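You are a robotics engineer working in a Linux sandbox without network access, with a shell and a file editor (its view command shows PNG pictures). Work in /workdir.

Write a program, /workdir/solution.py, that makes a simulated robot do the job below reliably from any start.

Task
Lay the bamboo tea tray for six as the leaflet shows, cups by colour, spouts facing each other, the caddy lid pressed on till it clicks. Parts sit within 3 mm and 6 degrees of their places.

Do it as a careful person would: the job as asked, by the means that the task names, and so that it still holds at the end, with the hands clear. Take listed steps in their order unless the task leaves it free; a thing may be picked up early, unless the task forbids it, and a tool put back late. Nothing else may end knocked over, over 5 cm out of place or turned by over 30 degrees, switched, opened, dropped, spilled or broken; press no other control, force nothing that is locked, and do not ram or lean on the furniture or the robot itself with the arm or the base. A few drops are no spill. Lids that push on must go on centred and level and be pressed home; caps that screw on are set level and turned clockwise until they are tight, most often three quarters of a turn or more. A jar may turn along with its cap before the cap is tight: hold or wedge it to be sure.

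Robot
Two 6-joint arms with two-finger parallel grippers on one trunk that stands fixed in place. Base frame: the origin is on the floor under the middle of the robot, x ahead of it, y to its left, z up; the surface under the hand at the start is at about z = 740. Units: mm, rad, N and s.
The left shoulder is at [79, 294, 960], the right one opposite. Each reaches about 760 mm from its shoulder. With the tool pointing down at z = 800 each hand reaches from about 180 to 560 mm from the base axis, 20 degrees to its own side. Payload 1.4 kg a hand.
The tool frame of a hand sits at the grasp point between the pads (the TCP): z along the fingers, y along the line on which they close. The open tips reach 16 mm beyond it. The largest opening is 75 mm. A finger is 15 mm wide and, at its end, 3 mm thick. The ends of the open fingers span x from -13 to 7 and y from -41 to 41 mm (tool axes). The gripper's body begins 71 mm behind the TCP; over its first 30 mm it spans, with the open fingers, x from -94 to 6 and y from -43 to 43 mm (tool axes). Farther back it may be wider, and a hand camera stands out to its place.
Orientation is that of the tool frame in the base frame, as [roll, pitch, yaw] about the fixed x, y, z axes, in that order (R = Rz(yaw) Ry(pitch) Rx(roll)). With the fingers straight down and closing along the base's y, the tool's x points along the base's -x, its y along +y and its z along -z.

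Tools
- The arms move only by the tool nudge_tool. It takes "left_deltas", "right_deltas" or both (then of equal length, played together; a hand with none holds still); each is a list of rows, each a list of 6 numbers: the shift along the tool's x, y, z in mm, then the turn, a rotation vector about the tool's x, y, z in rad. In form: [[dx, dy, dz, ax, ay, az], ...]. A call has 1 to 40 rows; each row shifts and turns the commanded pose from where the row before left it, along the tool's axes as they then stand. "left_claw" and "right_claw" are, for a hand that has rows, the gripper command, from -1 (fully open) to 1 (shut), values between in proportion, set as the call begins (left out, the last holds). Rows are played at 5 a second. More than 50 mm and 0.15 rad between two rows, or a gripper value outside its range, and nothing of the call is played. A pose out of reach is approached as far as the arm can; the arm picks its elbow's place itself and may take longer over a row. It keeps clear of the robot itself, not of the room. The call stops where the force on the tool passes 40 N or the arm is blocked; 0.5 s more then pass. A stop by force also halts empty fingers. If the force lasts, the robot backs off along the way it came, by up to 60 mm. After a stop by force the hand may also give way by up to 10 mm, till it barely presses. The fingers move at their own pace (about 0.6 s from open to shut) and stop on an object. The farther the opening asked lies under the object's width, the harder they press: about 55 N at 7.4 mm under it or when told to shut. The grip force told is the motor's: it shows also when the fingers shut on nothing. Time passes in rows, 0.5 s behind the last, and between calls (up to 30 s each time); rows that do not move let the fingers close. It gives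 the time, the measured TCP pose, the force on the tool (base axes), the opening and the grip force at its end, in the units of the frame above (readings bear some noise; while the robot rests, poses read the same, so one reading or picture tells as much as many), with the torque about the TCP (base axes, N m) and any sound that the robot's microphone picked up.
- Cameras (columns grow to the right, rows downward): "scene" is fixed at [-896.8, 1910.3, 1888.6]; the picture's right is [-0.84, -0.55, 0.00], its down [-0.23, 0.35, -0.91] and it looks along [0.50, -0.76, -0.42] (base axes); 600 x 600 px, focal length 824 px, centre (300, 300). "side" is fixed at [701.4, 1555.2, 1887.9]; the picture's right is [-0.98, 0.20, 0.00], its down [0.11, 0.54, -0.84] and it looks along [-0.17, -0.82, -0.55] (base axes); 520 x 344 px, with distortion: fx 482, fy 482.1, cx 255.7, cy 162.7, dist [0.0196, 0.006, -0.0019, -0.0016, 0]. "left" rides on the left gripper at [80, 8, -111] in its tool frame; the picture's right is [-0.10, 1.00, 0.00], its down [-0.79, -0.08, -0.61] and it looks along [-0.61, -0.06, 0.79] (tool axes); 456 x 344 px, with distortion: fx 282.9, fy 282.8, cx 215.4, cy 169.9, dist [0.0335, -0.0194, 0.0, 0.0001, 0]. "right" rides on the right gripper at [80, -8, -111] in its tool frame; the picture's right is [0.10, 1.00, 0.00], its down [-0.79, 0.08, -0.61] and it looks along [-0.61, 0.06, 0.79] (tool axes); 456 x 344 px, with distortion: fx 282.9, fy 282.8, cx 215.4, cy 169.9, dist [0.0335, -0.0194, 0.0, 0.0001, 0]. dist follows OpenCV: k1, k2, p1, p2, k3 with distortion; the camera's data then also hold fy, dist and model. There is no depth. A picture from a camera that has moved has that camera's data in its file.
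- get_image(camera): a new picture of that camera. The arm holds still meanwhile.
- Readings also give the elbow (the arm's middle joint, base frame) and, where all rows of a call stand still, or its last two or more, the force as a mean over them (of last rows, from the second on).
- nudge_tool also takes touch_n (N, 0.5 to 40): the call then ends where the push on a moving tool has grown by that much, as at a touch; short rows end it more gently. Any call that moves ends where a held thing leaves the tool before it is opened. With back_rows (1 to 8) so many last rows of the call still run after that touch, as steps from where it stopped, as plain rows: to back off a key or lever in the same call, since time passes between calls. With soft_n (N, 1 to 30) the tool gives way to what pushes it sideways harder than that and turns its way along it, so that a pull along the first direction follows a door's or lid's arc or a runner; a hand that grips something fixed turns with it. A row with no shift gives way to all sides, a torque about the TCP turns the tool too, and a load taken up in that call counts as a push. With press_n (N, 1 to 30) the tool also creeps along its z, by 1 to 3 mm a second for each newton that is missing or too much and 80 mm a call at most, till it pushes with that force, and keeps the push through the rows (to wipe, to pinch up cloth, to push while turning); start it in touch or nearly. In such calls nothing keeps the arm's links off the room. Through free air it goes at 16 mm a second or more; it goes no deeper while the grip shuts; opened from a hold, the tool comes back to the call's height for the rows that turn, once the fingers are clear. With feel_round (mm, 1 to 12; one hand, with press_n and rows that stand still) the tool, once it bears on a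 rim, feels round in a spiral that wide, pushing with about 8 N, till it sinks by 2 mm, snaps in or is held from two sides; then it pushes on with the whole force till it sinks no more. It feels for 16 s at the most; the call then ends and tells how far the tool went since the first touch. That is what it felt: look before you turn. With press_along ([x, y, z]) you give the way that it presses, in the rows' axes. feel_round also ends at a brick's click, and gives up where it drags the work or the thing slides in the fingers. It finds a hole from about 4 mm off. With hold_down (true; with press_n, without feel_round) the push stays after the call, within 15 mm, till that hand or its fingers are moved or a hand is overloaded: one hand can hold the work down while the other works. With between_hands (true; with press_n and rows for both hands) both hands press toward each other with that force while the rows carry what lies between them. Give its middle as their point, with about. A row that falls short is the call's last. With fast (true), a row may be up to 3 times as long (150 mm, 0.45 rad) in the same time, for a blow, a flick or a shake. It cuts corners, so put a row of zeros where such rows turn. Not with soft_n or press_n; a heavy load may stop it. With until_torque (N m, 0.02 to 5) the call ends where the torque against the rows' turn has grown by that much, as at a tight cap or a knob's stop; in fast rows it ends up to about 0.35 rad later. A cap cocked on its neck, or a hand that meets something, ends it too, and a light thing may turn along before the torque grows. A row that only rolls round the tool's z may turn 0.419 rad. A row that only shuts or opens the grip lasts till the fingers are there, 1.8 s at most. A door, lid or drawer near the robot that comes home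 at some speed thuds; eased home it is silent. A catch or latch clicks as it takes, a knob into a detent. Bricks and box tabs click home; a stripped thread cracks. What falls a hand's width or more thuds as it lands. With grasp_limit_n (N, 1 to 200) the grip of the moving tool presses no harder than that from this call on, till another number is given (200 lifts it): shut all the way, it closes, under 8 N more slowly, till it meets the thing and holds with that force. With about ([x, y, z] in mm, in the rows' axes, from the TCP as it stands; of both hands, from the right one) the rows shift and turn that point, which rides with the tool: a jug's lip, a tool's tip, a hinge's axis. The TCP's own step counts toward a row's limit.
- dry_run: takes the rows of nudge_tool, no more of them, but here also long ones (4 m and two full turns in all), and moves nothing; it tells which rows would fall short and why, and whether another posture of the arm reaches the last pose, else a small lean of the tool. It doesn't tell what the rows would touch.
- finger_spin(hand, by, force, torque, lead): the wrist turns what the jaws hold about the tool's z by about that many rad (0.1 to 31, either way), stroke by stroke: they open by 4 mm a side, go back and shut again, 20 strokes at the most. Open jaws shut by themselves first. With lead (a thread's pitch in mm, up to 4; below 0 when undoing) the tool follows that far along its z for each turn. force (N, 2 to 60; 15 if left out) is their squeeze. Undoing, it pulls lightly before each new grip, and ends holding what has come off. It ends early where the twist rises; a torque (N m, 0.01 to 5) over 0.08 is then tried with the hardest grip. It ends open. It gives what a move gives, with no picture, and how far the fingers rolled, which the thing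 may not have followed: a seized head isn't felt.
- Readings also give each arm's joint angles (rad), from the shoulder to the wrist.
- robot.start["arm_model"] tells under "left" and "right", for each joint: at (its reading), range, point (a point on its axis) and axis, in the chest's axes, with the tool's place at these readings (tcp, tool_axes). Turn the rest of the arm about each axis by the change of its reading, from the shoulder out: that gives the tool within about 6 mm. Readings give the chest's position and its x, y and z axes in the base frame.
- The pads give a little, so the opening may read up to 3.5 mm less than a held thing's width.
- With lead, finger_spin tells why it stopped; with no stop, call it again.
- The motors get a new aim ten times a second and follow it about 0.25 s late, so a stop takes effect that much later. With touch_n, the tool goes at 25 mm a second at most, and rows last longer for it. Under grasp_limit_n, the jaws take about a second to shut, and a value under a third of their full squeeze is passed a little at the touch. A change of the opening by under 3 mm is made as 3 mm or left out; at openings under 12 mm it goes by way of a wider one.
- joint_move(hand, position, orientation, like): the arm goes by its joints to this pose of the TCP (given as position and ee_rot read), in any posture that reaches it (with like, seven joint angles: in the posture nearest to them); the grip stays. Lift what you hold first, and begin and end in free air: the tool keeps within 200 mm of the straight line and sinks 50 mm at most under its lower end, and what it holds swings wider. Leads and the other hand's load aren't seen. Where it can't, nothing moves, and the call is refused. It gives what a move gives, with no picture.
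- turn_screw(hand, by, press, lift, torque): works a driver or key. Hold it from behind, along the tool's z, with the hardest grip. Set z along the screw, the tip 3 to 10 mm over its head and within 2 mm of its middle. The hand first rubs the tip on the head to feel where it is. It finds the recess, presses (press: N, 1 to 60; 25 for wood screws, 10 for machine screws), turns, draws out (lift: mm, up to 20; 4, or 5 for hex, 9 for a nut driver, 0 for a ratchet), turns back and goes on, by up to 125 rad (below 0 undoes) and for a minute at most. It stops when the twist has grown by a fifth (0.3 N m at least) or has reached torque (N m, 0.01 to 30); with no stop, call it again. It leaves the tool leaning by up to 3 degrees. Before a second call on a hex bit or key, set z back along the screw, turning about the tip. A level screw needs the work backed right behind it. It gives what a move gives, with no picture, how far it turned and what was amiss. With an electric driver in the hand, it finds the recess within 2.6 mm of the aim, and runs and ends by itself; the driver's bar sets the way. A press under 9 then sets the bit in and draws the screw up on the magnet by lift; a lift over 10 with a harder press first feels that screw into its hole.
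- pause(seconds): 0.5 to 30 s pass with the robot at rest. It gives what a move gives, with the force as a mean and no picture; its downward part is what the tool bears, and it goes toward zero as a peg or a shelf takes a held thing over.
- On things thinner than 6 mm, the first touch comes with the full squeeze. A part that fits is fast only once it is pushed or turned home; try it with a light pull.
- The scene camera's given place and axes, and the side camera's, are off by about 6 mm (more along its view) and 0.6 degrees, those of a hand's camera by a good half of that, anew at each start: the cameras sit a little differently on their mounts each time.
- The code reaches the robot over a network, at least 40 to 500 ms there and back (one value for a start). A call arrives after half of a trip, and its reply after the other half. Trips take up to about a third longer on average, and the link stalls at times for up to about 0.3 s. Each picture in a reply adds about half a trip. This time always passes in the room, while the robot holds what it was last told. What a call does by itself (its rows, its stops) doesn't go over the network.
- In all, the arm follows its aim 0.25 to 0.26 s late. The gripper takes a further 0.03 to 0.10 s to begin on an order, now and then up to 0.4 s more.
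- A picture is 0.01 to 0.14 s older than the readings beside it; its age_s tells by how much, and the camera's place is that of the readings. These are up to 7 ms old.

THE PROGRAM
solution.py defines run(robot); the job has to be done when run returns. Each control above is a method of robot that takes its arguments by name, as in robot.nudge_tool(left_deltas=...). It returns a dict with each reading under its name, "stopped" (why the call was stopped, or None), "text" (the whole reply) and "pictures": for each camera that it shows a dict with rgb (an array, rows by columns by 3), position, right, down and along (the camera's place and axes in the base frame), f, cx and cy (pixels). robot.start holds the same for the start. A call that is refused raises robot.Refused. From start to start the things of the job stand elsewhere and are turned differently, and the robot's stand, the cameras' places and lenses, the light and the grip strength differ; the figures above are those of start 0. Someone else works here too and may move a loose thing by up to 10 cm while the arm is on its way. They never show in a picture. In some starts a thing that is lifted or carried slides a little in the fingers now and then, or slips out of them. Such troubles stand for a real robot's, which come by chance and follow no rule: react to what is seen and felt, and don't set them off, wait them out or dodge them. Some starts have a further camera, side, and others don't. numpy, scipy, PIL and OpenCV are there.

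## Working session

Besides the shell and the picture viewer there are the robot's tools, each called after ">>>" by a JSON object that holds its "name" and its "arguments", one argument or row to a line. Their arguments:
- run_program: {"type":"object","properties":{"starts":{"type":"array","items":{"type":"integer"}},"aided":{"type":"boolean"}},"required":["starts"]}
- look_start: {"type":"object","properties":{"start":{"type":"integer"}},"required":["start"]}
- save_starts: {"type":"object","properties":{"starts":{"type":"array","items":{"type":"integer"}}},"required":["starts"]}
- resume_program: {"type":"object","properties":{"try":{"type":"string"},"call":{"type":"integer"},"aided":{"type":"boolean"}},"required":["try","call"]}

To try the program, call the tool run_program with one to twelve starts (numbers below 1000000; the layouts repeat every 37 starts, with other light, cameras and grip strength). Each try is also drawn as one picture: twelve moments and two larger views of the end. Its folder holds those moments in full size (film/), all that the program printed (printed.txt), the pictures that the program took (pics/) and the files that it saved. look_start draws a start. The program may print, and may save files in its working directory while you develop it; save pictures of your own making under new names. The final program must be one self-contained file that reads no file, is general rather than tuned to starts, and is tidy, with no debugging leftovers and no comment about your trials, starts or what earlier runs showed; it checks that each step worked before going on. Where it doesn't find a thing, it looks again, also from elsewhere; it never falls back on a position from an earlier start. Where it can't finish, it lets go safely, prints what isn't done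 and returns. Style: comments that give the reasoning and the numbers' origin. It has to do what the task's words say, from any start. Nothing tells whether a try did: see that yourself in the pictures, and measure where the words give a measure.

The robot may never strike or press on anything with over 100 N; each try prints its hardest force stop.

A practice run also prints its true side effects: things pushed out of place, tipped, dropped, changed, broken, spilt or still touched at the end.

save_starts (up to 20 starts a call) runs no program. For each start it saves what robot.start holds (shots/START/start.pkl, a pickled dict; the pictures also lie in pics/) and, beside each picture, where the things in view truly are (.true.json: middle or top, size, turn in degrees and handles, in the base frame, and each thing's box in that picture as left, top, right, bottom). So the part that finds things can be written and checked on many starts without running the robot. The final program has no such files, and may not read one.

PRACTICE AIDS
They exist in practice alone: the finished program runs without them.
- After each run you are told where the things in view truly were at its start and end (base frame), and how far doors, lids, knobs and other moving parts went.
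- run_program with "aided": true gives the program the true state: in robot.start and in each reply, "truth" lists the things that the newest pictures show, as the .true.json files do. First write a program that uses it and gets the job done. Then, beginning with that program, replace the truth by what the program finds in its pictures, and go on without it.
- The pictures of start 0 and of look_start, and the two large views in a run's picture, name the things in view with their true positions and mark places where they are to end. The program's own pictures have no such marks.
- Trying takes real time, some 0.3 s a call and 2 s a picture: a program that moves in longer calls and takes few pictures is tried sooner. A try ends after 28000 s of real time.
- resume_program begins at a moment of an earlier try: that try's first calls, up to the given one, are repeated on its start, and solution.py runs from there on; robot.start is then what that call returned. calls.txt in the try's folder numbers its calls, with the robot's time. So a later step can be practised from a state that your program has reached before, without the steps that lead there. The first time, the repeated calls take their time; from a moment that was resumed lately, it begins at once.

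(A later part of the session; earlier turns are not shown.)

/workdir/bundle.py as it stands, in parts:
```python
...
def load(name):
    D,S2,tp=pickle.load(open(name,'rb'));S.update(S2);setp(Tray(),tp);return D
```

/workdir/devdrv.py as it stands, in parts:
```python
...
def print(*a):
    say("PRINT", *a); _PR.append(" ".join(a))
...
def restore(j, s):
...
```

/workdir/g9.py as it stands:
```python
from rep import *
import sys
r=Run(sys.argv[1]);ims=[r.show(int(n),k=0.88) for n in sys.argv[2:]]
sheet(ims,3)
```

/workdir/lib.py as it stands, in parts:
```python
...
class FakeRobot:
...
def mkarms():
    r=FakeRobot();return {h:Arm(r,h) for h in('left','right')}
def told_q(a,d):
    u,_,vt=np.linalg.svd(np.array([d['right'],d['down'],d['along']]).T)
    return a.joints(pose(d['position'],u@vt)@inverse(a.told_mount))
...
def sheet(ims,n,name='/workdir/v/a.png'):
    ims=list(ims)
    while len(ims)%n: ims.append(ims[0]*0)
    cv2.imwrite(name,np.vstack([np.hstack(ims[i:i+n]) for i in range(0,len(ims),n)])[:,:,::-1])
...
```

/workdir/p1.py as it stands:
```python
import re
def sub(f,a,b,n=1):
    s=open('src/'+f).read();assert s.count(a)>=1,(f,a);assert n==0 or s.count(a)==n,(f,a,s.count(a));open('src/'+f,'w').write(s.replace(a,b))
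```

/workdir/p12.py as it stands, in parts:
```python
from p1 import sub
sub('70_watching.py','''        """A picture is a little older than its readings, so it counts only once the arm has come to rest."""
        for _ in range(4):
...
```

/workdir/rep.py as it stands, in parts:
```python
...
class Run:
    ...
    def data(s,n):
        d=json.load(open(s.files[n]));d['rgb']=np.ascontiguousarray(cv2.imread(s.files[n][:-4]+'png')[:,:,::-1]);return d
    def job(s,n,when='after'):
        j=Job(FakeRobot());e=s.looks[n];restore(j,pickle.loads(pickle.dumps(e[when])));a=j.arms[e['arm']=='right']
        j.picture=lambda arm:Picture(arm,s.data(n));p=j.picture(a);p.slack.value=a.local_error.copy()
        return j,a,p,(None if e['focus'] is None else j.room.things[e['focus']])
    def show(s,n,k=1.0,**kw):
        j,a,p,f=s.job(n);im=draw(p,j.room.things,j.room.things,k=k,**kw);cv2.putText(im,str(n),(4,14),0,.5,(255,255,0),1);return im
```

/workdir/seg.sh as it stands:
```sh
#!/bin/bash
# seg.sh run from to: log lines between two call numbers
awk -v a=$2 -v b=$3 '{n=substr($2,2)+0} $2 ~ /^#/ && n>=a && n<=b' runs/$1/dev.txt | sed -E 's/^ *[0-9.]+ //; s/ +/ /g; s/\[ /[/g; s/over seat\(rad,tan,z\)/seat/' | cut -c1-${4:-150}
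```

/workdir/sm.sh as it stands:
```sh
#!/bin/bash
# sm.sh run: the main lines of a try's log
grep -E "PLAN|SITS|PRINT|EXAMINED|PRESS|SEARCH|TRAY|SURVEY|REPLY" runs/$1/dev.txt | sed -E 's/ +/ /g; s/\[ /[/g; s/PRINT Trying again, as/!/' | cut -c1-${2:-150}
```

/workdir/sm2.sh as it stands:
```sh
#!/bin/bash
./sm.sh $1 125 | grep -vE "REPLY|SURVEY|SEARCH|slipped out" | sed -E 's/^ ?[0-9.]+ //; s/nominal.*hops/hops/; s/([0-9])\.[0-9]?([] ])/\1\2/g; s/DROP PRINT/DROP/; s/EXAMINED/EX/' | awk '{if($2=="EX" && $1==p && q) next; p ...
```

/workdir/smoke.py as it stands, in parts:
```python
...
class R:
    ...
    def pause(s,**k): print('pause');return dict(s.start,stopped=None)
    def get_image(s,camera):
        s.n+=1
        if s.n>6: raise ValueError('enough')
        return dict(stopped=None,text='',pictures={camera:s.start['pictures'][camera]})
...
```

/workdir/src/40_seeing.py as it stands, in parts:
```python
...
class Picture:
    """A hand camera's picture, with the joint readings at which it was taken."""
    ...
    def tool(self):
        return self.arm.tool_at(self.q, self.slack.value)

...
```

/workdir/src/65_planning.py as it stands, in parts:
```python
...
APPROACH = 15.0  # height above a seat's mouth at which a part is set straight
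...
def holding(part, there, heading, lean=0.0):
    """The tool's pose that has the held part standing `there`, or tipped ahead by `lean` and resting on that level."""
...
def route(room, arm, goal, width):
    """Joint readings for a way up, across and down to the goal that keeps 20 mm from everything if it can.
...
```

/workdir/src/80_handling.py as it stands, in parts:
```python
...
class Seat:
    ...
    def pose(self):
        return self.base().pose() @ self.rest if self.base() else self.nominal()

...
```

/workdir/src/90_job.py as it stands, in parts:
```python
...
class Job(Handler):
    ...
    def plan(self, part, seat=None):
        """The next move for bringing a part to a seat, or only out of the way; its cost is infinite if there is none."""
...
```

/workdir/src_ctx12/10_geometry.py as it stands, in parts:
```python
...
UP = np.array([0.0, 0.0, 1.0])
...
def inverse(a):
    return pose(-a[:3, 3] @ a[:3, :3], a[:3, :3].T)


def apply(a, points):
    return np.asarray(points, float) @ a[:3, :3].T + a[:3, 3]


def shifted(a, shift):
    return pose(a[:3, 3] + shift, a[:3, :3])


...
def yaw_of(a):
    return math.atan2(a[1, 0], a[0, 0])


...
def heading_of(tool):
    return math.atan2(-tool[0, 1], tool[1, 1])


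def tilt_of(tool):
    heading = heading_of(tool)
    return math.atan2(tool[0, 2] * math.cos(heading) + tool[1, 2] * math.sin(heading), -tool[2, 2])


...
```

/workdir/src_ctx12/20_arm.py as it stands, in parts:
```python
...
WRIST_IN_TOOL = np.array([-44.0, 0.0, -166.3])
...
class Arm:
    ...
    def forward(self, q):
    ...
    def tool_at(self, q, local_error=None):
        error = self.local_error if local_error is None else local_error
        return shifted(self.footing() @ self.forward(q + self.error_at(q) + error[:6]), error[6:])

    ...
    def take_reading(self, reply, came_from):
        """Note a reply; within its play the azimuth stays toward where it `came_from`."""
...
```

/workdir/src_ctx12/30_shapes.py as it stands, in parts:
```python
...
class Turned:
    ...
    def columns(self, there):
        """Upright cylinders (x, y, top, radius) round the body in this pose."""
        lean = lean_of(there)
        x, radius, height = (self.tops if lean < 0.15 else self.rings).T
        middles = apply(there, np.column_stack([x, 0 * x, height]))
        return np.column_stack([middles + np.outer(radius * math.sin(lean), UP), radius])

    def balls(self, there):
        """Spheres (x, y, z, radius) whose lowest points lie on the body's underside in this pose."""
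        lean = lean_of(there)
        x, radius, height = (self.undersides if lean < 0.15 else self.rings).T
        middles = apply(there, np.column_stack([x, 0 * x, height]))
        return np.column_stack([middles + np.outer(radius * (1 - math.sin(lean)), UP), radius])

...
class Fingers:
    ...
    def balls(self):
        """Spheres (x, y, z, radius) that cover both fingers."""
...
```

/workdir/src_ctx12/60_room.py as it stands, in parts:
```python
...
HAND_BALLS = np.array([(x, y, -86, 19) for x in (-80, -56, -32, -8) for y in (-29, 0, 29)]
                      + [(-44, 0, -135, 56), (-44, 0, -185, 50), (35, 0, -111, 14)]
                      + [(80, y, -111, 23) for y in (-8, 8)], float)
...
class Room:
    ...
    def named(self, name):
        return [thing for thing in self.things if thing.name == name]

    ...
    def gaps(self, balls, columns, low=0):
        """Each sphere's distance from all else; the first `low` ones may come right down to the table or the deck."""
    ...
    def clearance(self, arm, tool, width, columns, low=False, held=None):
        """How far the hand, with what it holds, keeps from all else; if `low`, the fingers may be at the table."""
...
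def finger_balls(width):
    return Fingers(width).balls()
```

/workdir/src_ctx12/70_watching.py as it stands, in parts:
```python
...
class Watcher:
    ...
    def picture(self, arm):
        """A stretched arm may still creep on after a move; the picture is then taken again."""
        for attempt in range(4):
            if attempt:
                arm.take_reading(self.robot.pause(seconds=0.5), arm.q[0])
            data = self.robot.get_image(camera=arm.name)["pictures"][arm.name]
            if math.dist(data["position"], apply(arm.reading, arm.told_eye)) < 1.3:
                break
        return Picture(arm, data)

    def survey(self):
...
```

```bash
cd /workdir; for s in 38 42 53; do echo "== $s"; ./sm2.sh 031_start$s | cut -c1-110 | awk '/EX .* False/{c++; if(c>2) next} !/EX .* False/{c=0} {print}'; done
```

```text
== 38
#41 PLAN teapot [678 241 740 ] left cost 3 tilt 0.60 
#68 SITS teapot True [0 -0 0] hops 2 dips 1
#68 PLAN infuser [265 323 740 ] left cost 0 tilt 0.10 
#76 DROP infuser [445 156 885 ]
#90 EX infuser True [404 119 759] -> [404 119 759] lean 84
#90 PLAN infuser [404 119 759] None cost inf RIGHTING
#90 PLAN pitcher [367 -429 739] right cost 1 tilt 0.10 
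#120 SITS pitcher True [-0 -0 0] hops 2 dips 1
#120 PLAN strainer [263 -441 739] right cost 0 tilt 0.00 
#129 DROP strainer [384 -370 865]
#143 EX strainer True [301 -431 743] -> [302 -442 734] lean 1
#143 PLAN strainer [302 -442 734] right cost 0 tilt 0.10 
#170 SITS strainer False [0 -0 3] hops 2 dips 1
#176 EX strainer True [457 -86 808] -> [456 -85 807] lean 0
#176 PLAN caddy [505 -253 740] right cost 0 tilt 0.10 
#186 DROP caddy [486 -207 786]
#194 EX caddy True [483 -186 762] -> [482 -162 762] lean 16
#194 PLAN caddy [482 -162 762] right cost 0 tilt 0.10 
#226 SITS caddy True [0 -0 0] hops 5 dips 1
#226 PLAN caddy lid [529 -366 740] right cost 0 tilt 0.10 
#228 ! the caddy lid is not where it was.
#238 EX caddy lid True [554 -423 740] -> [554 -423 740 ] lean 0
#238 PLAN caddy lid [554 -423 740 ] right cost 0 tilt 0.20 
#247 DROP caddy lid [555 -424 849]
#255 EX caddy lid True [557 -399 740] -> [557 -423 740 ] lean 0
#255 PLAN caddy lid [557 -423 740 ] right cost 0 tilt 0.20 
#279 SITS caddy lid True [0 0 -0] hops 2 dips 1
#291 PRESS True
#291 PLAN brush [508 226 745 ] left cost 1 tilt 0.10 via [318 -10 761] lean 0.00 
#305 DROP brush [433 84 831]
#313 EX brush False [385 35 762] -> [386 35 762] lean 0
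#319 EX brush stand True [508 225 740] -> [507 225 740 ] lean 0
#331 EX brush True [419 83 769] -> [420 83 768] lean 88
#331 PLAN brush [420 83 768] left cost 5 tilt -0.64 RIGHTING
#339 PLAN brush [420 84 815 ] held left cost 2 tilt -0.30 
#381 SITS brush True [-0 -0 -0] hops 9 dips 4
#388 EX strainer True [458 -84 805] -> [457 -85 807] lean 5
#388 PLAN stand [256 139 740] right cost 0 tilt 0.10 
#417 SITS stand True [0 -0 0] hops 4 dips 1
#417 PLAN green cup [298 -343 739] right cost 0 tilt 0.10 
#426 DROP green cup [386 -234 870]
#440 EX green cup True [393 -216 750] -> [394 -216 749] lean 54
#440 PLAN green cup [394 -216 749] right cost 2 tilt -0.44 RIGHTING
#442 ! the stand is not where it was.
#448 EX stand True [400 -268 740] -> [398 -289 740 ] lean 0
#448 PLAN green cup [394 -216 750 ] right cost 2 tilt 0.54 RIGHTING
#458 PLAN green cup [394 -217 794] held right cost 1 tilt -0.30 
#583 SITS green cup True [-0 0 0] hops 8 dips 3
#593 PLAN infuser [404 119 758] None cost inf RIGHTING
#603 PLAN infuser [404 119 758] None cost inf RIGHTING
#615 PRINT Not done: infuser, teapot lid.
== 42
#49 PLAN teapot [359 280 740] left cost 0 tilt 0.30 
#59 DROP teapot [442 160 831]
#75 EX teapot True [429 134 771] -> [429 134 771] lean 92
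#75 PLAN teapot [429 134 771] left cost 5 tilt 0.70 RIGHTING
#77 ! the stand is not where it was.
#83 EX stand True [369 99 740] -> [353 82 740 ] lean 0
#83 PLAN teapot [429 135 771] left cost 5 tilt 0.79 RIGHTING
#99 PLAN teapot [416 135 801] held left cost 5 tilt -0.30 via [319 -59 761] lean 0.00 
#131 EX teapot True [482 60 770] -> [455 116 770] lean 90
#131 PLAN teapot [455 116 770] None cost inf RIGHTING
#131 PLAN pitcher [347 -510 739] right cost 1 tilt -0.15 
#142 DROP pitcher [446 -243 810]
#156 EX pitcher True [438 -260 769] -> [438 -260 769 ] lean 65
#156 PLAN pitcher [438 -260 769 ] right cost 2 tilt -0.33 RIGHTING
#173 PLAN pitcher [438 -261 815] held right cost 2 tilt -0.30 
#197 SITS pitcher True [0 -0 -0] hops 2 dips 1
#197 PLAN strainer [242 -529 740 ] right cost 2 tilt 0.60 
#227 SITS strainer True [0 -0 0] hops 2 dips 1
#227 PLAN caddy [561 -293 740 ] right cost 0 tilt 0.30 
#239 DROP caddy [550 -279 789]
#259 EX caddy True [556 -257 761] -> [556 -257 761] lean 90
#259 PLAN caddy [556 -257 761] right cost 7 tilt 0.27 RIGHTING
#270 PLAN caddy [554 -256 807] held right cost 8 tilt -0.30 via [319 -59 761] lean -0.29 
#292 EX stand True [353 82 740 ] -> [347 77 740 ] lean 0
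#305 EX caddy True [321 -69 769] -> [319 -73 762 ] lean 0
#305 PLAN caddy [319 -73 762 ] right cost 0 tilt 0.10 
#307 ! the strainer is not where it was.
#325 EX pitcher True [451 -125 775] -> [450 -128 779] lean 44
#331 EX strainer False [458 -134 805] -> [458 -134 805] lean 0
#340 EX strainer False [617 196 740] -> [729 268 773] lean 102
#372 EX strainer True [214 190 771] -> [221 189 761] lean 109
#372 PLAN pitcher [450 -129 779 ] left cost 1 tilt 0.47 RIGHTING
#376 ! the pitcher has been moved.
#376 PLAN pitcher [451 -123 776] left cost 1 tilt 0.47 RIGHTING
#385 PLAN pitcher [449 -122 819] held left cost 2 tilt -0.30 via [401 -58 761] lean 0.00 
#413 EX pitcher False [401 -58 759] -> [404 -52 770] lean 18
#427 EX pitcher True [458 -134 755] -> [457 -134 756] lean 0
#427 PLAN pitcher [457 -134 756] right cost 1 tilt 0.10 
#462 SITS pitcher True [-0 -0 0] hops 1 dips 1
#462 PLAN strainer [221 189 762] left cost 5 tilt -0.29 RIGHTING
#465 ! the strainer has been moved.
#465 PLAN white cup [230 189 740 ] left cost 103 tilt 0.00 via [320 280 740] lean 0.00 
#483 PLAN strainer [221 188 754] left cost 5 tilt -0.19 RIGHTING
#485 ! the strainer is not where it was.
#489 EX strainer False [221 188 754] -> [221 188 754] lean 108
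#518 EX strainer True [398 -50 762] -> [403 -56 762 ] lean 0
#518 PLAN strainer [403 -56 762 ] right cost 0 tilt 0.10 
#552 SITS strainer True [0 0 -0] hops 1 dips 1
#552 PLAN caddy [321 -73 762] right cost 0 tilt 0.10 
#601 SITS caddy True [0 -0 1 ] hops 10 dips 3
#601 PLAN caddy lid [594 -398 740 ] right cost 0 tilt 0.40 
#610 DROP caddy lid [594 -399 834]
#620 EX caddy lid True [594 -399 740] -> [593 -399 740 ] lean 0
#620 PLAN caddy lid [593 -399 740 ] right cost 0 tilt 0.40 
#646 SITS caddy lid True [-0 -0 0] hops 2 dips 1
#659 PRESS True
#659 PLAN brush [504 229 745] left cost 1 tilt 0.10 via [320 -57 761] lean 0.00 
#681 PLAN brush [319 -58 761] right cost 0 tilt 0.20 
#759 SITS brush True [0 -0 0] hops 10 dips 6
#759 PLAN stand [276 100 740] left cost 0 tilt 0.10 
#768 DROP stand [276 100 799]
#782 EX stand True [264 81 740] -> [264 81 740 ] lean 0
#782 PLAN stand [264 81 740 ] right cost 0 tilt 0.10 
#822 SITS stand True [0 0 0] hops 3 dips 1
#822 PLAN green cup [241 -418 740 ] right cost 0 tilt 0.10 
#844 SITS green cup True [0 0 0] hops 1 dips 1
#854 PLAN teapot [454 116 770 ] None cost inf RIGHTING
#862 PLAN teapot [454 116 769] None cost inf RIGHTING
#872 PRINT Not done: teapot, infuser, teapot lid.
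== 53
#43 PLAN teapot [461 355 740] left cost 0 tilt 0.10 
#53 DROP teapot [420 131 799]
#67 EX teapot True [413 152 770] -> [412 152 770] lean 91
#67 PLAN teapot [412 152 770] left cost 6 tilt -0.48 RIGHTING
#76 ! a finger has met something.
#82 EX teapot True [413 152 770] -> [413 151 769] lean 90
#82 PLAN teapot [413 151 769] left cost 7 tilt 0.88 RIGHTING
#94 ! a finger has met something.
#100 EX teapot True [414 151 770] -> [412 149 769] lean 91
#100 PLAN teapot [412 149 769] left cost 8 tilt 0.80 RIGHTING
#116 PLAN teapot [407 154 804] held left cost 4 tilt -0.30 via [412 -81 761] lean 0.00 
#140 EX teapot True [411 -80 766] -> [404 -68 762 ] lean 0
#140 PLAN teapot [404 -68 762 ] right cost 0 tilt 0.10 
#173 SITS teapot True [-0 -0 0] hops 2 dips 1
#180 EX stand True [352 165 740] -> [346 161 740 ] lean 0
#180 PLAN infuser [336 366 740 ] left cost 0 tilt 0.10 
#212 SITS infuser True [1 -1 0] hops 2 dips 1
#212 PLAN teapot lid [616 153 740 ] left cost 1 tilt 0.40 
#238 SITS teapot lid True [-0 -1 0 ] hops 2 dips 1
#238 PLAN pitcher [479 -453 740] right cost 1 tilt 0.40 
#248 DROP pitcher [552 -286 834]
#262 EX pitcher True [556 -282 740] -> [556 -283 740 ] lean 0
#262 PLAN pitcher [556 -283 740 ] right cost 2 tilt 0.40 
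#292 SITS pitcher True [0 0 -0] hops 4 dips 1
#292 PLAN strainer [349 -432 740 ] right cost 1 tilt 0.40 
#301 DROP strainer [350 -432 850]
#309 EX strainer True [371 -423 740] -> [355 -435 740 ] lean 0
#309 PLAN strainer [355 -435 740 ] right cost 1 tilt 0.40 
#333 SITS strainer True [-0 -0 -0] hops 3 dips 1
#333 PLAN caddy [613 -221 740] right cost 3 tilt 0.40 via [411 -81 762 ] lean 0.00 
#342 DROP caddy [530 -130 792]
#356 EX caddy True [528 -129 762] -> [528 -129 762 ] lean 0
#356 PLAN caddy [528 -129 762 ] left cost 3 tilt 0.70 
#384 SITS caddy True [0 -0 -0] hops 3 dips 1
#384 PLAN caddy lid [640 -368 739] right cost 4 tilt 0.50 via [411 -81 762 ] lean 0.00 
#404 PLAN caddy lid [409 -82 762 ] left cost 1 tilt 0.40 
#427 SITS caddy lid True [-0 -0 0] hops 1 dips 1
#440 PRESS True
#440 PLAN brush [588 227 745] left cost 5 tilt 0.60 
#452 DROP brush [592 203 851]
#466 EX brush True [608 192 746] -> [608 192 746] lean 87
#466 PLAN brush [608 192 746] left cost 25 tilt 0.58 RIGHTING
#479 PLAN brush [606 194 793] held left cost 6 via [411 -81 761] lean 1.55 
#501 EX brush True [380 -51 769] -> [381 -50 769 ] lean 87
#501 PLAN brush [381 -50 769 ] right cost 5 tilt -0.52 RIGHTING
#511 PLAN brush [380 -49 817] held right cost 6 tilt -0.30 
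#533 ! the brush has shifted in the fingers.
#540 EX caddy True [574 75 756] -> [573 75 756] lean 0
#540 PLAN brush [248 -370 933] held right cost 8 tilt -0.30 via [412 -81 762] lean 0.00 
#543 ! the brush has shifted in the fingers.
#543 PLAN brush [402 -83 900] held right cost inf tilt -0.30 
#543 PLAN brush [402 -83 900] held None cost inf RIGHTING
#543 PLAN brush [402 -83 900] held None cost inf RIGHTING
#543 PLAN brush [402 -83 900] held None cost inf RIGHTING
#543 PLAN brush [402 -83 900] held None cost inf RIGHTING
#580 EX brush False [405 -80 768] -> [405 -80 768] lean 13
#587 EX brush stand True [587 228 740] -> [585 228 740 ] lean 0
#599 EX brush True [597 113 768] -> [600 111 762] lean 91
#599 PLAN brush [600 111 762] None cost inf RIGHTING
#599 PLAN stand [346 162 740 ] left cost 0 tilt 0.20 
#607 DROP stand [345 161 869]
#621 EX stand True [371 164 740] -> [372 164 740 ] lean 0
#621 PLAN stand [324 -221 740] right cost 0 tilt 0.20 
#644 SITS stand True [-0 -0 0 ] hops 2 dips 1
#644 PLAN green cup [428 -251 739] right cost 0 tilt 0.10 
#667 SITS green cup True [0 -0 0] hops 2 dips 1
#678 PLAN brush [600 111 762] None cost inf RIGHTING
#690 PRINT Not done: brush.
```

```bash
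cd /workdir; for s in 39 46; do echo "== $s"; ./sm2.sh 031_start$s | cut -c1-110 | awk '/EX .* False/{c++; if(c>2) next} !/EX .* False/{c=0} {print}' | tail -42; done
```

```text
== 39
#519 PLAN brush [425 -29 809] held right cost 3 tilt -0.30 
#582 SITS brush True [-0 -0 -0] hops 3 dips 1
#582 PLAN stand [690 293 740] left cost 2 tilt 0.70 
#592 DROP stand [609 159 874]
#606 EX stand True [612 162 732] -> [612 162 733] lean 0
#606 PLAN stand [612 162 733] left cost 1 tilt 0.50 
#628 SITS stand True [-0 -0 -0] hops 2 dips 1
#628 PLAN green cup [407 -307 739] right cost 0 tilt 0.30 
#776 ! the green cup does not go into its seat.
#776 PLAN green cup [410 49 784] held right cost 1 tilt -0.30 via [397 -62 762 ] lean 0.00 
#804 EX stand True [413 52 755] -> [413 52 756] lean 0
#818 EX green cup True [397 -64 762 ] -> [398 -64 762 ] lean 0
#818 PLAN stand [412 52 756] right cost 3 tilt 0.30 
#852 SITS stand False [1 2 -0] hops 6 dips 1
#866 EX stand True [438 74 755] -> [438 74 756] lean 0
#866 PLAN green cup [397 -64 762 ] left cost 0 tilt 0.20 
#1018 ! something is in the way of the green cup.
#1018 PLAN green cup [401 97 778] held left cost 101 tilt -0.30 via [520 200 740] lean 0.00 
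#1038 EX green cup True [480 205 739] -> [480 206 740 ] lean 0
#1038 PLAN green cup [480 206 740 ] left cost 0 tilt 0.10 
#1112 ! the green cup does not go into its seat.
#1112 PLAN green cup [434 73 809] held left cost 2 tilt -0.30 via [397 -63 762 ] lean 0.00 
#1124 PLAN green cup [394 -65 762 ] left cost 1 tilt 0.20 
#1212 ! the green cup does not go into its seat.
#1212 PLAN green cup [425 81 803] held left cost 2 tilt -0.30 via [397 -63 762 ] lean 0.00 
#1223 PLAN green cup [391 -63 762 ] right cost 1 tilt 0.30 
#1374 ! the stand is not where it was.
#1381 EX stand True [437 73 755] -> [428 68 756] lean 0
#1381 PLAN green cup [257 -370 947] held right cost 102 tilt -0.30 via [600 -280 740] lean 0.00 
#1393 PLAN stand [428 68 756] right cost 4 tilt 0.30 
#1446 SITS stand True [0 0 -1 ] hops 12 dips 2
#1446 PLAN green cup [602 -280 740 ] right cost 1 tilt 0.30 
#1542 ! the green cup does not go into its seat.
#1542 PLAN green cup [438 70 801] held right cost 3 tilt -0.30 via [280 180 740] lean 0.00 
#1566 PLAN green cup [280 178 740 ] left cost 1 tilt 0.10 
#1666 ! the green cup does not go into its seat.
#1666 PLAN green cup [419 84 795] held left cost 3 tilt -0.30 via [397 -63 762 ] lean 0.00 
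#1675 PLAN green cup [394 -59 762 ] right cost 2 tilt 0.30 
#1855 ! the green cup does not go into its seat.
#1855 PLAN green cup [436 69 801] held right cost 101 tilt -0.30 via [360 -360 740] lean 0.00 
#1871 EX green cup True [358 -358 740 ] -> [357 -358 740 ] lean 0
#1871 PLAN stand [439 74 756] left cost 6 tilt 0.20 
== 46
#573 EX brush False [494 106 809] -> [494 107 809] lean 0
#579 EX brush stand True [602 317 740] -> [602 317 740 ] lean 0
#585 EX brush False [602 317 745 ] -> [602 317 745 ] lean 0
#600 EX brush False [458 -88 762] -> [458 -88 762] lean 0
#625 EX brush True [543 166 740] -> [544 164 740 ] lean 0
#625 PLAN brush [544 164 740 ] left cost 2 tilt 0.20 via [367 34 761] lean 0.00 
#648 PLAN brush [365 34 761] right cost 1 tilt 0.10 
#685 SITS brush True [-0 0 -0] hops 3 dips 1
#685 PLAN stand [398 224 740] left cost 0 tilt 0.20 
#694 DROP stand [410 138 788]
#708 EX stand True [413 138 766] -> [412 138 766] lean 0
#708 PLAN stand [412 138 766] left cost 0 tilt 0.10 
#733 SITS stand True [0 -0 0] hops 3 dips 1
#733 PLAN green cup [375 -309 739] right cost 0 tilt 0.30 
#742 DROP green cup [435 -213 865 ]
#756 EX green cup True [439 -203 750] -> [438 -204 751] lean 56
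#756 PLAN green cup [438 -204 751] right cost 10 tilt 0.25 RIGHTING
#760 ! the blue cup is not where it was.
#766 EX blue cup True [387 -209 739] -> [385 -208 740 ] lean 0
#766 PLAN green cup [438 -204 751] left cost 7 tilt 0.48 RIGHTING
#776 PLAN green cup [439 -205 800] held left cost 1 tilt -0.30 
#793 SITS green cup True [0 -1 0] hops 3 dips 1
#802 PLAN caddy lid [477 -360 736] right cost 1 tilt 0.30 
#899 ! the caddy lid does not go into its seat.
#899 PLAN caddy lid [533 -118 869] held right cost 3 tilt -0.30 via [480 -360 740] lean 0.00 
#908 PLAN caddy lid [478 -360 740 ] right cost 2 tilt 0.30 
#991 ! the caddy lid does not go into its seat.
#991 PLAN caddy lid [531 -117 856] held right cost 4 tilt -0.30 via [480 -360 740] lean 0.00 
#1000 PLAN caddy lid [479 -359 740 ] right cost 3 tilt 0.30 
#1177 ! the caddy lid does not go into its seat.
#1177 PLAN caddy lid [532 -118 854] held right cost 6 tilt -0.30 via [480 -360 740] lean 0.00 
#1187 PLAN caddy lid [476 -358 740 ] right cost 5 tilt 0.30 
#1274 ! the caddy lid does not go into its seat.
#1274 PLAN caddy lid [536 -119 874] held right cost 7 tilt -0.30 via [480 -360 740] lean 0.00 
#1284 PLAN caddy lid [479 -359 740 ] right cost 5 tilt 0.30 
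#1395 ! the caddy lid does not go into its seat.
#1395 PLAN caddy lid [533 -120 873] held right cost 8 tilt -0.30 via [480 -360 740] lean 0.00 
#1404 PLAN caddy lid [478 -360 740 ] right cost 7 tilt 0.30 
#1503 ! the caddy lid does not go into its seat.
#1503 PLAN caddy lid [534 -119 866] held right cost 8 tilt -0.30 via [373 -57 762] lean 0.00 
#1520 EX caddy lid True [372 -59 762 ] -> [374 -59 762 ] lean 0
#1520 PLAN caddy lid [374 -59 762 ] left cost 7 tilt 0.70 
```

```bash
cd /workdir; ./seg.sh 031_start42 83 112 150 | sed -E 's/ tray [0-9/]+//'; echo; ./seg.sh 031_start42 259 308 150 | sed -E 's/ tray [0-9/]+//' | grep -v "step err"
```

```text
#83 look tool[-0.5 0.4 -0.5] 
#83 EXAMINED stand True [369.6 99.4 740.5] -> [353.3 82.6 740. ] lean 0
#83 PLAN teapot [429.4 135.2 771.1] left cost 5.1 tilt 0.79 RIGHTING
#84 move 21 sh 0.25 steer err [-0.1 1. 0.1] turn 8
#85 look tool[-1.8 0.9 -0.2] focus[-0.6 -0.5 0. ] sup 119/163 
#86 move 13 sh 0.19 hop err [0.6 1.4 0.7] turn 10
#87 move 11 sh 0.19 hop err [-0.4 1.2 -0. ] turn 9
#88 move 3 sh 0.22 step err [-0.5 -0.3 -0.1] turn 8
#89 move 3 sh 0.26 step err [-0.6 -0.6 -0.5] turn 9
#90 move 4 sh 0.30 step err [1.1 -1.5 0.2] turn 7
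#91 move 3 sh 0.33 step err [5.3 -1.8 3.5] turn 18
#92 move 3 sh 0.35 step err [3.7 -2.3 2.1] turn 13
#93 move 4 sh 0.40 step err [5.5 -2.3 2.2] turn 18
#94 move 3 sh 0.43 step err [6.1 -1.7 3.6] turn 24
#95 move 2 sh 0.44 step err [6.2 -1.3 4.9] turn 26
#96 move 2 sh 0.44 step err [6.7 -1. 5.9] turn 31
#97 move 1 sh 0.45 step err [7.2 -0.6 6.2] turn 35
#97 lower 0.3
#98 grip 0 -> 65.0 force [1. -0.8 3.8]
#99 move 7 sh 0.29 steer err [-4. -2.3 -5. ] turn 27
#99 PLAN teapot [416.3 135.8 801.3] held left cost 5.2 tilt -0.30 via [319.4 -59.3 761.9] lean 0.00 
#100 move 23 sh 0.98 steer err [3. 3.7 -3.5] turn 22
#101 look tool[-0.2 0.3 -1.6] held[-0. -0. 0.][0. -0. -0.] sup 36/193 ['teapot']
#102 move 6 sh 1.04 steer err [2. 2.3 -0.3] turn 14
#103 move 3 sh 1.05 step err [1.5 1.5 -0.5] turn 14
#104 move 2 sh 1.06 step err [1.2 1.6 -1.7] turn 13
#104 lower -1.3
#105 move 2 sh 1.07 step err [0.6 1.7 -1.8] turn 13
#106 move 2 sh 1.08 step err [-1.7 0.8 -3.2] turn 11
#107 move 3 sh 1.09 step err [-2. 0.7 -2.5] turn 13
#108 move 2 sh 1.09 step err [-1. 0.5 -1.9] turn 11
#109 move 2 sh 1.10 step err [-1.2 0.3 1.3] turn 9
#109 lower 6.6
#110 grip 75 -> 75.0 force [-0.8 0.7 0.9]
#111 move 7 sh 1.02 steer err [0.7 -1.4 0.7] turn 9
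#112 move 22 sh -0.12 steer err [-1.7 -0.2 0. ] turn 14

#259 look tool[-0.8 0.1 -0.2] 
#259 EXAMINED caddy True [556.6 -257.4 761.5] -> [556.5 -257.3 761.9] lean 90
#259 EXAMINED caddy True [514.1 -244.2 740. ] -> [556.5 -257.3 761.9] lean 90
#259 PLAN caddy [556.5 -257.3 761.9] right cost 7.9 tilt 0.27 RIGHTING
#260 move 14 sh 1.16 steer err [2. -0.3 8.7] turn 17
#261 look tool[-1.7 -0.5 -0.4] focus[-0.5 0.4 0.8] sup 162/186 
#262 move 11 sh 1.21 hop err [-1.6 1.1 -3.6] turn 11
#263 move 11 sh 1.21 hop err [-1.1 -0.1 -4.2] turn 9
#264 move 11 sh 1.22 hop err [-1. -0.3 -2.2] turn 13
#268 lower -1.6
#269 grip 0 -> 43.1 force [-2.9 0.3 1.1]
#270 move 7 sh 1.24 steer err [-1.6 -0.6 -4.5] turn 20
#270 PLAN caddy [554.5 -256.9 807.4] held right cost 8.3 tilt -0.30 via [319.6 -59.4 761.9] lean -0.29 
#271 move 14 sh 0.45 steer err [0.7 -2. -2.8] turn 19
#273 PAUSE
#275 PAUSE
#277 PAUSE
#278 look tool[-5.7 -0.7 -1.5] held[-0. 0.7 -0.3][-0.2 -0.7 -0.8] sup 124/160 ['stand']
#279 move 7 sh 0.65 steer err [-0.2 -1.1 -4.1] turn 8
#282 lower -0.7
#283 lower 4.0
#284 grip 55 -> 54.9 force [-1.6 -0.3 2.6]
#285 move 7 sh 0.53 steer err [0.6 -0.7 2.4] turn 7
#286 move 25 sh -0.05 steer err [0.3 0.3 -2.2] turn 15
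#287 move 16 sh 0.19 steer err [-0.2 -0.9 2.2] turn 6
#288 look tool[-0.4 0.3 0.4] ['caddy']
#289 move 10 sh 0.29 steer err [-0.9 -0. 1.6] turn 7
#290 look tool[-0.7 0. -0.7] ['caddy']
#291 move 17 sh 0.24 steer err [0.5 -1.5 1.9] turn 7
#292 look tool[-0.5 0.6 -0.7] ['caddy']
#292 EXAMINED stand True [353.3 82.4 740. ] -> [347.3 77. 740. ] lean 0
#293 move 21 sh -0.12 steer err [-0.9 -0.5 1.2] turn 4
#294 move 11 sh 0.16 steer err [-0.3 -1.8 -1.3] turn 1
#295 look tool[-0.3 -0.9 0. ] 
#296 move 10 sh 0.22 steer err [-0.4 -1.7 -1.4] turn 3
#298 PAUSE
#300 PAUSE
#302 PAUSE
#303 look tool[0.9 -0.3 0.1] 
#304 move 17 sh 0.25 steer err [-0.8 -1.5 -1.9] turn 4
#305 look tool[-0.7 -0.5 -0.1] 
#305 EXAMINED caddy True [321.2 -69.9 769.6] -> [319.8 -73.3 762. ] lean 0
#305 PLAN caddy [319.8 -73.3 762. ] right cost 0.2 tilt 0.10 
#306 move 15 sh 0.47 steer err [0.5 -0. -0.6] turn 5
#307 look tool[0.3 -0.8 -0.8] focus[0.3 0.5 0.2] sup 141/169 ['strainer', 'pitcher']
#307 PRINT Trying again, as the strainer is not where it was.
#308 move 11 sh 0.48 steer err [0.9 -1. -2.6] turn 3
```

```bash
cd /workdir; rm -f v/a.png; python3 g9.py 031_start42 85 101 261 278 303 307; grep -c PAUSE runs/030_*/dev.txt; cat > i8.py <<'E'
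from rep import *
r=Run('031_start42')
for n in (278,303):
    j,a,p,f=r.job(n);print(n,a.name,'q',a.q,'tool',a.tool()[:3,3],'tilt',tilt_of(a.tool()),'head',heading_of(a.tool()),'wrist',apply(a.tool(),WRIST_IN_TOOL))
    for k in (n-6,n-4,n-2,n):
        if k in r.files: print('   ',np.array(r.data(k)['position']))
E
python3 i8.py; grep -E "^ *(27[1-7]|29[6-9]|30[0-3]) " runs/031_start42/calls.txt | cut -c1-150
```

```text
runs/030_start18/dev.txt:52
runs/030_start19/dev.txt:28
runs/030_start20/dev.txt:21
runs/030_start21/dev.txt:61
runs/030_start22/dev.txt:38
runs/030_start23/dev.txt:3
runs/030_start4/dev.txt:16
runs/030_start8/dev.txt:31
278 right q [0.26 0.45 2.28 0.28 0.99 1.75] tool [314.67 -60.55 870.32] tilt -0.9750009931258741 head -1.4461853361755204 wrist [ 335.06 -221.6   927.22]
    [ 319.6 -110.2  997.1]
    [ 319.5 -110.1  997.1]
    [ 319.4 -110.1  997.1]
    [ 319.3 -110.   997.1]
303 right q [ 0.62  0.22  1.82  1.04  0.18 -0.97] tool [ 312.96 -117.05  915.65] tilt 0.1976414282680464 head 1.5375003741348818 wrist [ 313.75 -106.58 1087.35]
    [ 332.3 -221.  1007. ]
    [ 332.4 -221.  1007. ]
    [ 332.5 -221.  1007. ]
    [ 332.6 -221.  1007.1]
271 621.4 s nudge_tool
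272 621.8 s get_image
273 623.3 s pause
274 623.7 s get_image
275 625.2 s pause
276 625.6 s get_image
277 627.1 s pause
296 672.5 s nudge_tool
297 672.9 s get_image
298 674.4 s pause
299 674.8 s get_image
300 676.3 s pause
301 676.7 s get_image
302 678.2 s pause
303 678.5 s get_image
```

View /workdir/v/a.png

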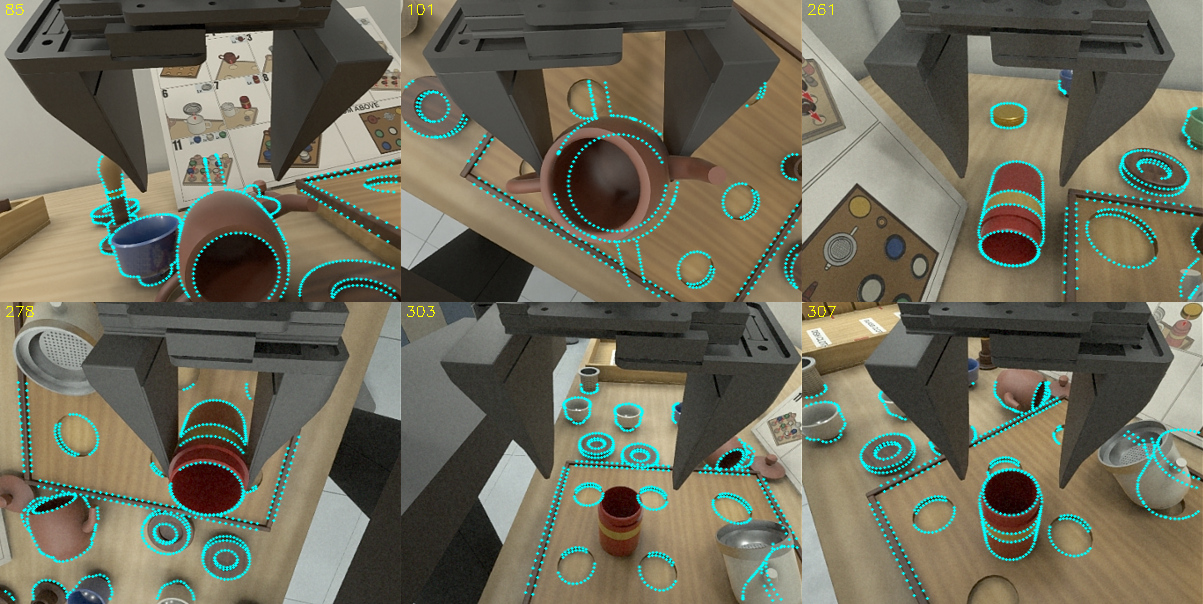

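```bash
cd /workdir; cat > i9.py <<'E'
from rep import *
for run in ('030_start21','030_start23','031_start42'):
    r=Run(run);pa={int(l.split()[1][1:]) for l in open(r.dir+'/dev.txt') if 'PAUSE' in l};A=mkarms();out=[]
    for n,e in r.looks.items():
        a=A[e['arm']];q=e['after']['arms'][e['arm']=='right']['q'];d=json.load(open(r.files[n]))
        q2=told_q(a,d);T=a.forward(q)
        out.append((n,(n-1 in pa)+(n-3 in pa)+(n-5 in pa),a.sign,*apply(inverse(T),np.array(d['position'])),*(1000*(q2-q)),*q))
    out=np.array(out);np.set_printoptions(precision=1)
    for k in (0,1,3):
        for s in (1,-1):
            o=out[(out[:,1]==k)&(out[:,2]==s)]
            if len(o): print(run,k,s,len(o),o[:,3:6].mean(0),o[:,3:6].std(0),'dq',np.abs(o[:,6:12]).mean(0))
    print(out[out[:,1]==3][:6][:,[0,2,3,4,5,6,7,8,9,10,11,16,17]])
    for h in('left','right'):
        d=json.load(open(r.dir+f'/pics/000_{h}.json'));print(h,d['position'])
E
python3 i9.py
```

```text
030_start21 0 1 69 [  79.9    7.5 -111.5] [0.4 0.6 0.2] dq [2.5 2.3 3.8 2.5 0.7 1.2]
030_start21 0 -1 65 [  79.9   -8.6 -110. ] [0.5 0.7 0.2] dq [3.4 1.8 3.5 2.3 1.  0.9]
030_start21 1 -1 11 [  80.4   -9.3 -110. ] [0.3 0.6 0.2] dq [3.8 2.2 4.7 2.9 1.  0.3]
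030_start21 3 -1 16 [  81.1   -9.1 -110.3] [0.7 0.6 0.4] dq [4.2 2.2 4.3 2.8 1.6 1.5]
[[ 186.    -1.    80.3   -9.  -110.1   -0.2    4.3   -8.     6.     1.6   -1.9    0.5   -1.7]
 [ 194.    -1.    80.9   -8.6 -110.1   -1.5    2.8   -4.9    2.2    1.3   -0.8    0.5   -1.7]
 [ 202.    -1.    82.    -8.4 -110.9   -5.     3.    -6.4    4.9    0.9   -2.7    0.5   -1.7]
 [ 210.    -1.    82.2   -8.3 -111.    -5.6    3.3   -6.6    5.1    1.    -2.4    0.5   -1.7]
 [ 218.    -1.    82.1   -8.4 -110.8   -5.3    3.6   -6.8    5.2    1.4   -2.8    0.5   -1.7]
 [ 231.    -1.    82.4   -8.4 -110.9   -6.     3.6   -7.     5.3    2.1   -2.8    0.5   -1.7]]
left [183.4, 468.7, 1073.1]
right [215.1, -165.9, 1120.2]
030_start23 0 1 92 [  80.4    7.1 -111.4] [0.5 0.8 0.2] dq [2.9 0.9 1.7 1.3 1.3 0.7]
030_start23 0 -1 72 [  80.8   -7.7 -110.2] [0.7 0.7 0.3] dq [2.1 3.2 4.5 2.3 0.6 1.1]
030_start23 1 1 6 [  80.     7.9 -111.2] [0.9 0.4 0.3] dq [2.2 0.8 2.3 1.6 1.  0.8]
030_start23 1 -1 2 [  81.6   -8.4 -110.7] [0.3 0.6 0.2] dq [ 3.1  7.5 11.5  6.4  0.9  0.9]
[]
left [179.3, 472.0, 1071.7]
right [232.4, -121.9, 1072.3]
031_start42 0 1 45 [  80.8    7.4 -112. ] [0.5 0.5 0.3] dq [3.1 1.4 1.5 1.7 0.7 1.4]
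031_start42 0 -1 108 [  81.5   -7.7 -109.9] [0.5 0.8 0.3] dq [2.3 4.1 7.5 3.2 0.6 1.5]
031_start42 1 1 11 [  80.7    7.6 -112. ] [0.6 0.6 0.3] dq [2.4 1.5 1.4 1.5 0.7 0.9]
031_start42 1 -1 18 [  81.4   -7.7 -110. ] [0.7 0.7 0.4] dq [1.8 3.8 7.1 2.9 0.5 1.9]
031_start42 3 -1 16 [  80.8   -7.3 -109.7] [0.7 1.  0.3] dq [2.  3.1 6.  2.9 0.8 1.7]
[[ 122.    -1.    81.    -7.2 -109.6   -0.8   -2.1    3.6   -1.1    1.3    1.4    0.2   -1. ]
 [ 164.    -1.    79.8   -9.1 -109.7   -3.    -2.6    7.3   -2.9    0.2   -0.5    0.3    0.9]
 [ 206.    -1.    81.1   -9.2 -110.    -2.5   -3.2    5.3   -1.1    1.1   -1.    -0.4    0.7]
 [ 251.    -1.    82.1   -6.9 -110.    -2.4   -6.1   10.5   -4.     0.8    1.     0.2   -0.9]
 [ 278.    -1.    80.2   -9.4 -109.3    2.2   -0.2    4.3   -1.9    1.3   -2.3    1.     1.8]
 [ 303.    -1.    81.1   -7.2 -109.6   -1.    -2.9    4.4   -2.3    1.1    1.5    0.2   -1. ]]
left [188.9, 51.6, 1073.7]
right [247.4, -265.5, 1124.5]
```

```bash
cd /workdir; python3 - <<'E'
from p1 import sub
sub('70_watching.py', """        for attempt in range(4):
            if attempt:
                arm.take_reading(self.robot.pause(seconds=0.5), arm.q[0])
            data = self.robot.get_image(camera=arm.name)["pictures"][arm.name]
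            if math.dist(data["position"], apply(arm.reading, arm.told_eye)) < 1.3:
                break
        return Picture(arm, data)
""", """        eye = apply(arm.reading, arm.told_eye)
        for _ in range(4):
            data = self.robot.get_image(camera=arm.name)["pictures"][arm.name]
            if math.dist(data["position"], eye) < 1.3:
                break
            eye = data["position"]
            arm.take_reading(self.robot.pause(seconds=0.5), arm.q[0])
        return Picture(arm, data)
""")
E
cat > j1.py <<'E'
from rep import *
r=Run('031_start42')
e=[e for e in r.L if e['kind']=='fill' and e['before']['n']==270][0]
j=Job(FakeRobot());restore(j,e['before']);a=j.arms[1];part=a.holds;seat=j.seats[5]
m=j.plan(part,seat);print(m.cost,m.spot[:3,3],m.lean,m.heading)
goal=shifted(holding(part,m.spot,m.heading,m.lean),APPROACH*UP)
way=route(j.room,a,goal,a.width);col=j.room.columns()
P=j.room.named('pitcher')[0];print('pitcher',P.pose()[:3,3],yaw_of(P.pose()))
pc=np.vstack([t.shape.columns(t.pose()) for t in (P,j.room.named('strainer')[0])])
for q in [a.goal]+way:
    T=a.tool_at(q);hb=part.shape.balls(part.pose(T));B=np.vstack([finger_balls(43),HAND_BALLS]);B[:,:3]=apply(T,B[:,:3])
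    print(q,T[:3,3].round(),'tilt %.2f'%tilt_of(T),'clear %.0f'%j.room.clearance(a,T,a.width,col,held=part),'held %.0f'%j.room.gaps(hb,pc).min(),'hand %.0f'%j.room.gaps(B,pc).min(),apply(T,WRIST_IN_TOOL).round())
E
python3 j1.py
```

```text
8.259897614352017 [319.62 -59.44 761.91] -0.2933333333333333 4.843288674284264
pitcher [ 458.04 -135.14  756.11] 1.568017159555888
[ 0.17  1.2   0.6   1.43 -0.26  1.58] [ 552. -213.  815.] tilt 0.27 clear 26 held 26 hand 33 [ 552. -210.  987.]
[ 0.17  1.2   0.59  1.44 -0.26  1.58] [ 552. -213.  817.] tilt 0.27 clear 27 held 27 hand 35 [ 552. -210.  989.]
[ 0.17  1.2   0.57  1.45 -0.26  1.58] [ 552. -213.  820.] tilt 0.27 clear 30 held 30 hand 38 [ 552. -210.  992.]
[ 0.17  1.2   0.56  1.47 -0.26  1.58] [ 552. -213.  823.] tilt 0.27 clear 33 held 33 hand 41 [ 552. -210.  995.]
[ 0.17  1.21  0.55  1.48 -0.26  1.58] [ 552. -213.  825.] tilt 0.27 clear 35 held 35 hand 43 [ 552. -210.  997.]
[ 0.18  1.18  0.58  1.47 -0.24  1.58] [ 549. -208.  829.] tilt 0.25 clear 39 held 39 hand 47 [ 550. -210. 1001.]
[ 0.18  1.12  0.66  1.44 -0.18  1.59] [ 543. -197.  841.] tilt 0.19 clear 45 held 45 hand 46 [ 543. -209. 1012.]
[ 0.19  1.02  0.78  1.4  -0.09  1.6 ] [ 532. -180.  858.] tilt 0.10 clear 28 held 28 hand 35 [ 532. -207. 1028.]
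[0.19 0.9  0.94 1.34 0.03 1.62] [ 515. -160.  878.] tilt -0.02 clear 26 held 26 hand 37 [ 515. -207. 1043.]
[0.2  0.8  1.1  1.27 0.14 1.63] [ 496. -141.  893.] tilt -0.13 clear 30 held 30 hand 51 [ 497. -206. 1052.]
[0.21 0.71 1.25 1.18 0.26 1.65] [ 477. -123.  902.] tilt -0.25 clear 36 held 36 hand 60 [ 478. -207. 1052.]
[0.22 0.63 1.41 1.08 0.37 1.66] [ 457. -107.  905.] tilt -0.36 clear 36 held 36 hand 64 [ 460. -207. 1045.]
[0.23 0.57 1.57 0.97 0.49 1.68] [436. -93. 904.] tilt -0.48 clear 33 held 33 hand 63 [ 442. -208. 1031.]
[0.23 0.52 1.72 0.83 0.6  1.69] [415. -80. 898.] tilt -0.59 clear 26 held 26 hand 59 [ 423. -209. 1011.]
[0.24 0.49 1.88 0.69 0.72 1.71] [392. -70. 890.] tilt -0.71 clear 29 held 29 hand 48 [ 403. -211.  988.]
[0.25 0.47 2.04 0.53 0.83 1.72] [365. -63. 882.] tilt -0.82 clear 29 held 57 hand 29 [ 380. -214.  963.]
[0.26 0.46 2.16 0.4  0.92 1.74] [342. -60. 877.] tilt -0.92 clear 31 held 63 hand 31 [ 360. -217.  944.]
[0.26 0.45 2.24 0.32 0.98 1.74] [326. -59. 875.] tilt -0.97 clear 45 held 61 hand 45 [ 346. -220.  933.]
[0.26 0.45 2.27 0.29 1.   1.75] [320. -59. 875.] tilt -1.00 clear 51 held 61 hand 51 [ 341. -221.  928.]
```

```bash
cd /workdir; ./seg.sh 031_start42 227 259 120 | grep -E "look|DROP|move.*steer" | sed -E 's/ tray [0-9/]+//'; rm -f v/a.png; python3 - <<'E'
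from rep import *
r=Run('031_start42');ns=[n for n in sorted(r.looks) if 227<=n<=259];print(ns)
sheet([r.show(n,k=0.7) for n in ns[:8]],4)
E
```

```text
#227 look tool[1.3 0.4 0.4] focus[1.1 0.5 -1.4] sup 98/117 
#228 move 16 sh 0.94 steer err [0.4 1.4 -0.2] turn 7
#229 look tool[0.2 -0.3 -0.6] focus[0.1 -0. 0.1] sup 150/176 
#238 move 7 sh 0.93 steer err [-3.3 -0.9 -2.3] turn 12
#239 move 2 sh 0.88 steer err [0.9 -0.5 1.3] turn 8
#239 DROP PRINT caddy [550.9 -279. 789.9]
#240 move 2 sh 0.74 steer err [3.4 -0.2 3.4] turn 13
#242 move 11 sh 0.59 steer err [-1.4 -1.1 0.2] turn 7
#243 look tool[-1. -0.4 0.6] 
#244 move 10 sh 0.65 steer err [-1.1 0.1 -1.3] turn 7
#251 look tool[0.3 -0.3 -0.2] 
#252 move 17 sh 0.70 steer err [-1.7 -1.2 -1.3] turn 9
#253 look tool[-0.7 0.3 0.3] 
#254 move 10 sh 0.77 steer err [0.3 -0.2 -0.8] turn 3
#255 look tool[0.2 -0.9 -0. ] 
#256 move 10 sh 0.84 steer err [-1.2 -0.1 -0.7] turn 7
#257 look tool[0.4 0.1 -0.5] 
#258 move 17 sh 0.91 steer err [-2.2 -1.5 -1.6] turn 9
#259 look tool[-0.8 0.1 -0.2] 
[227, 229, 243, 251, 253, 255, 257, 259]
```

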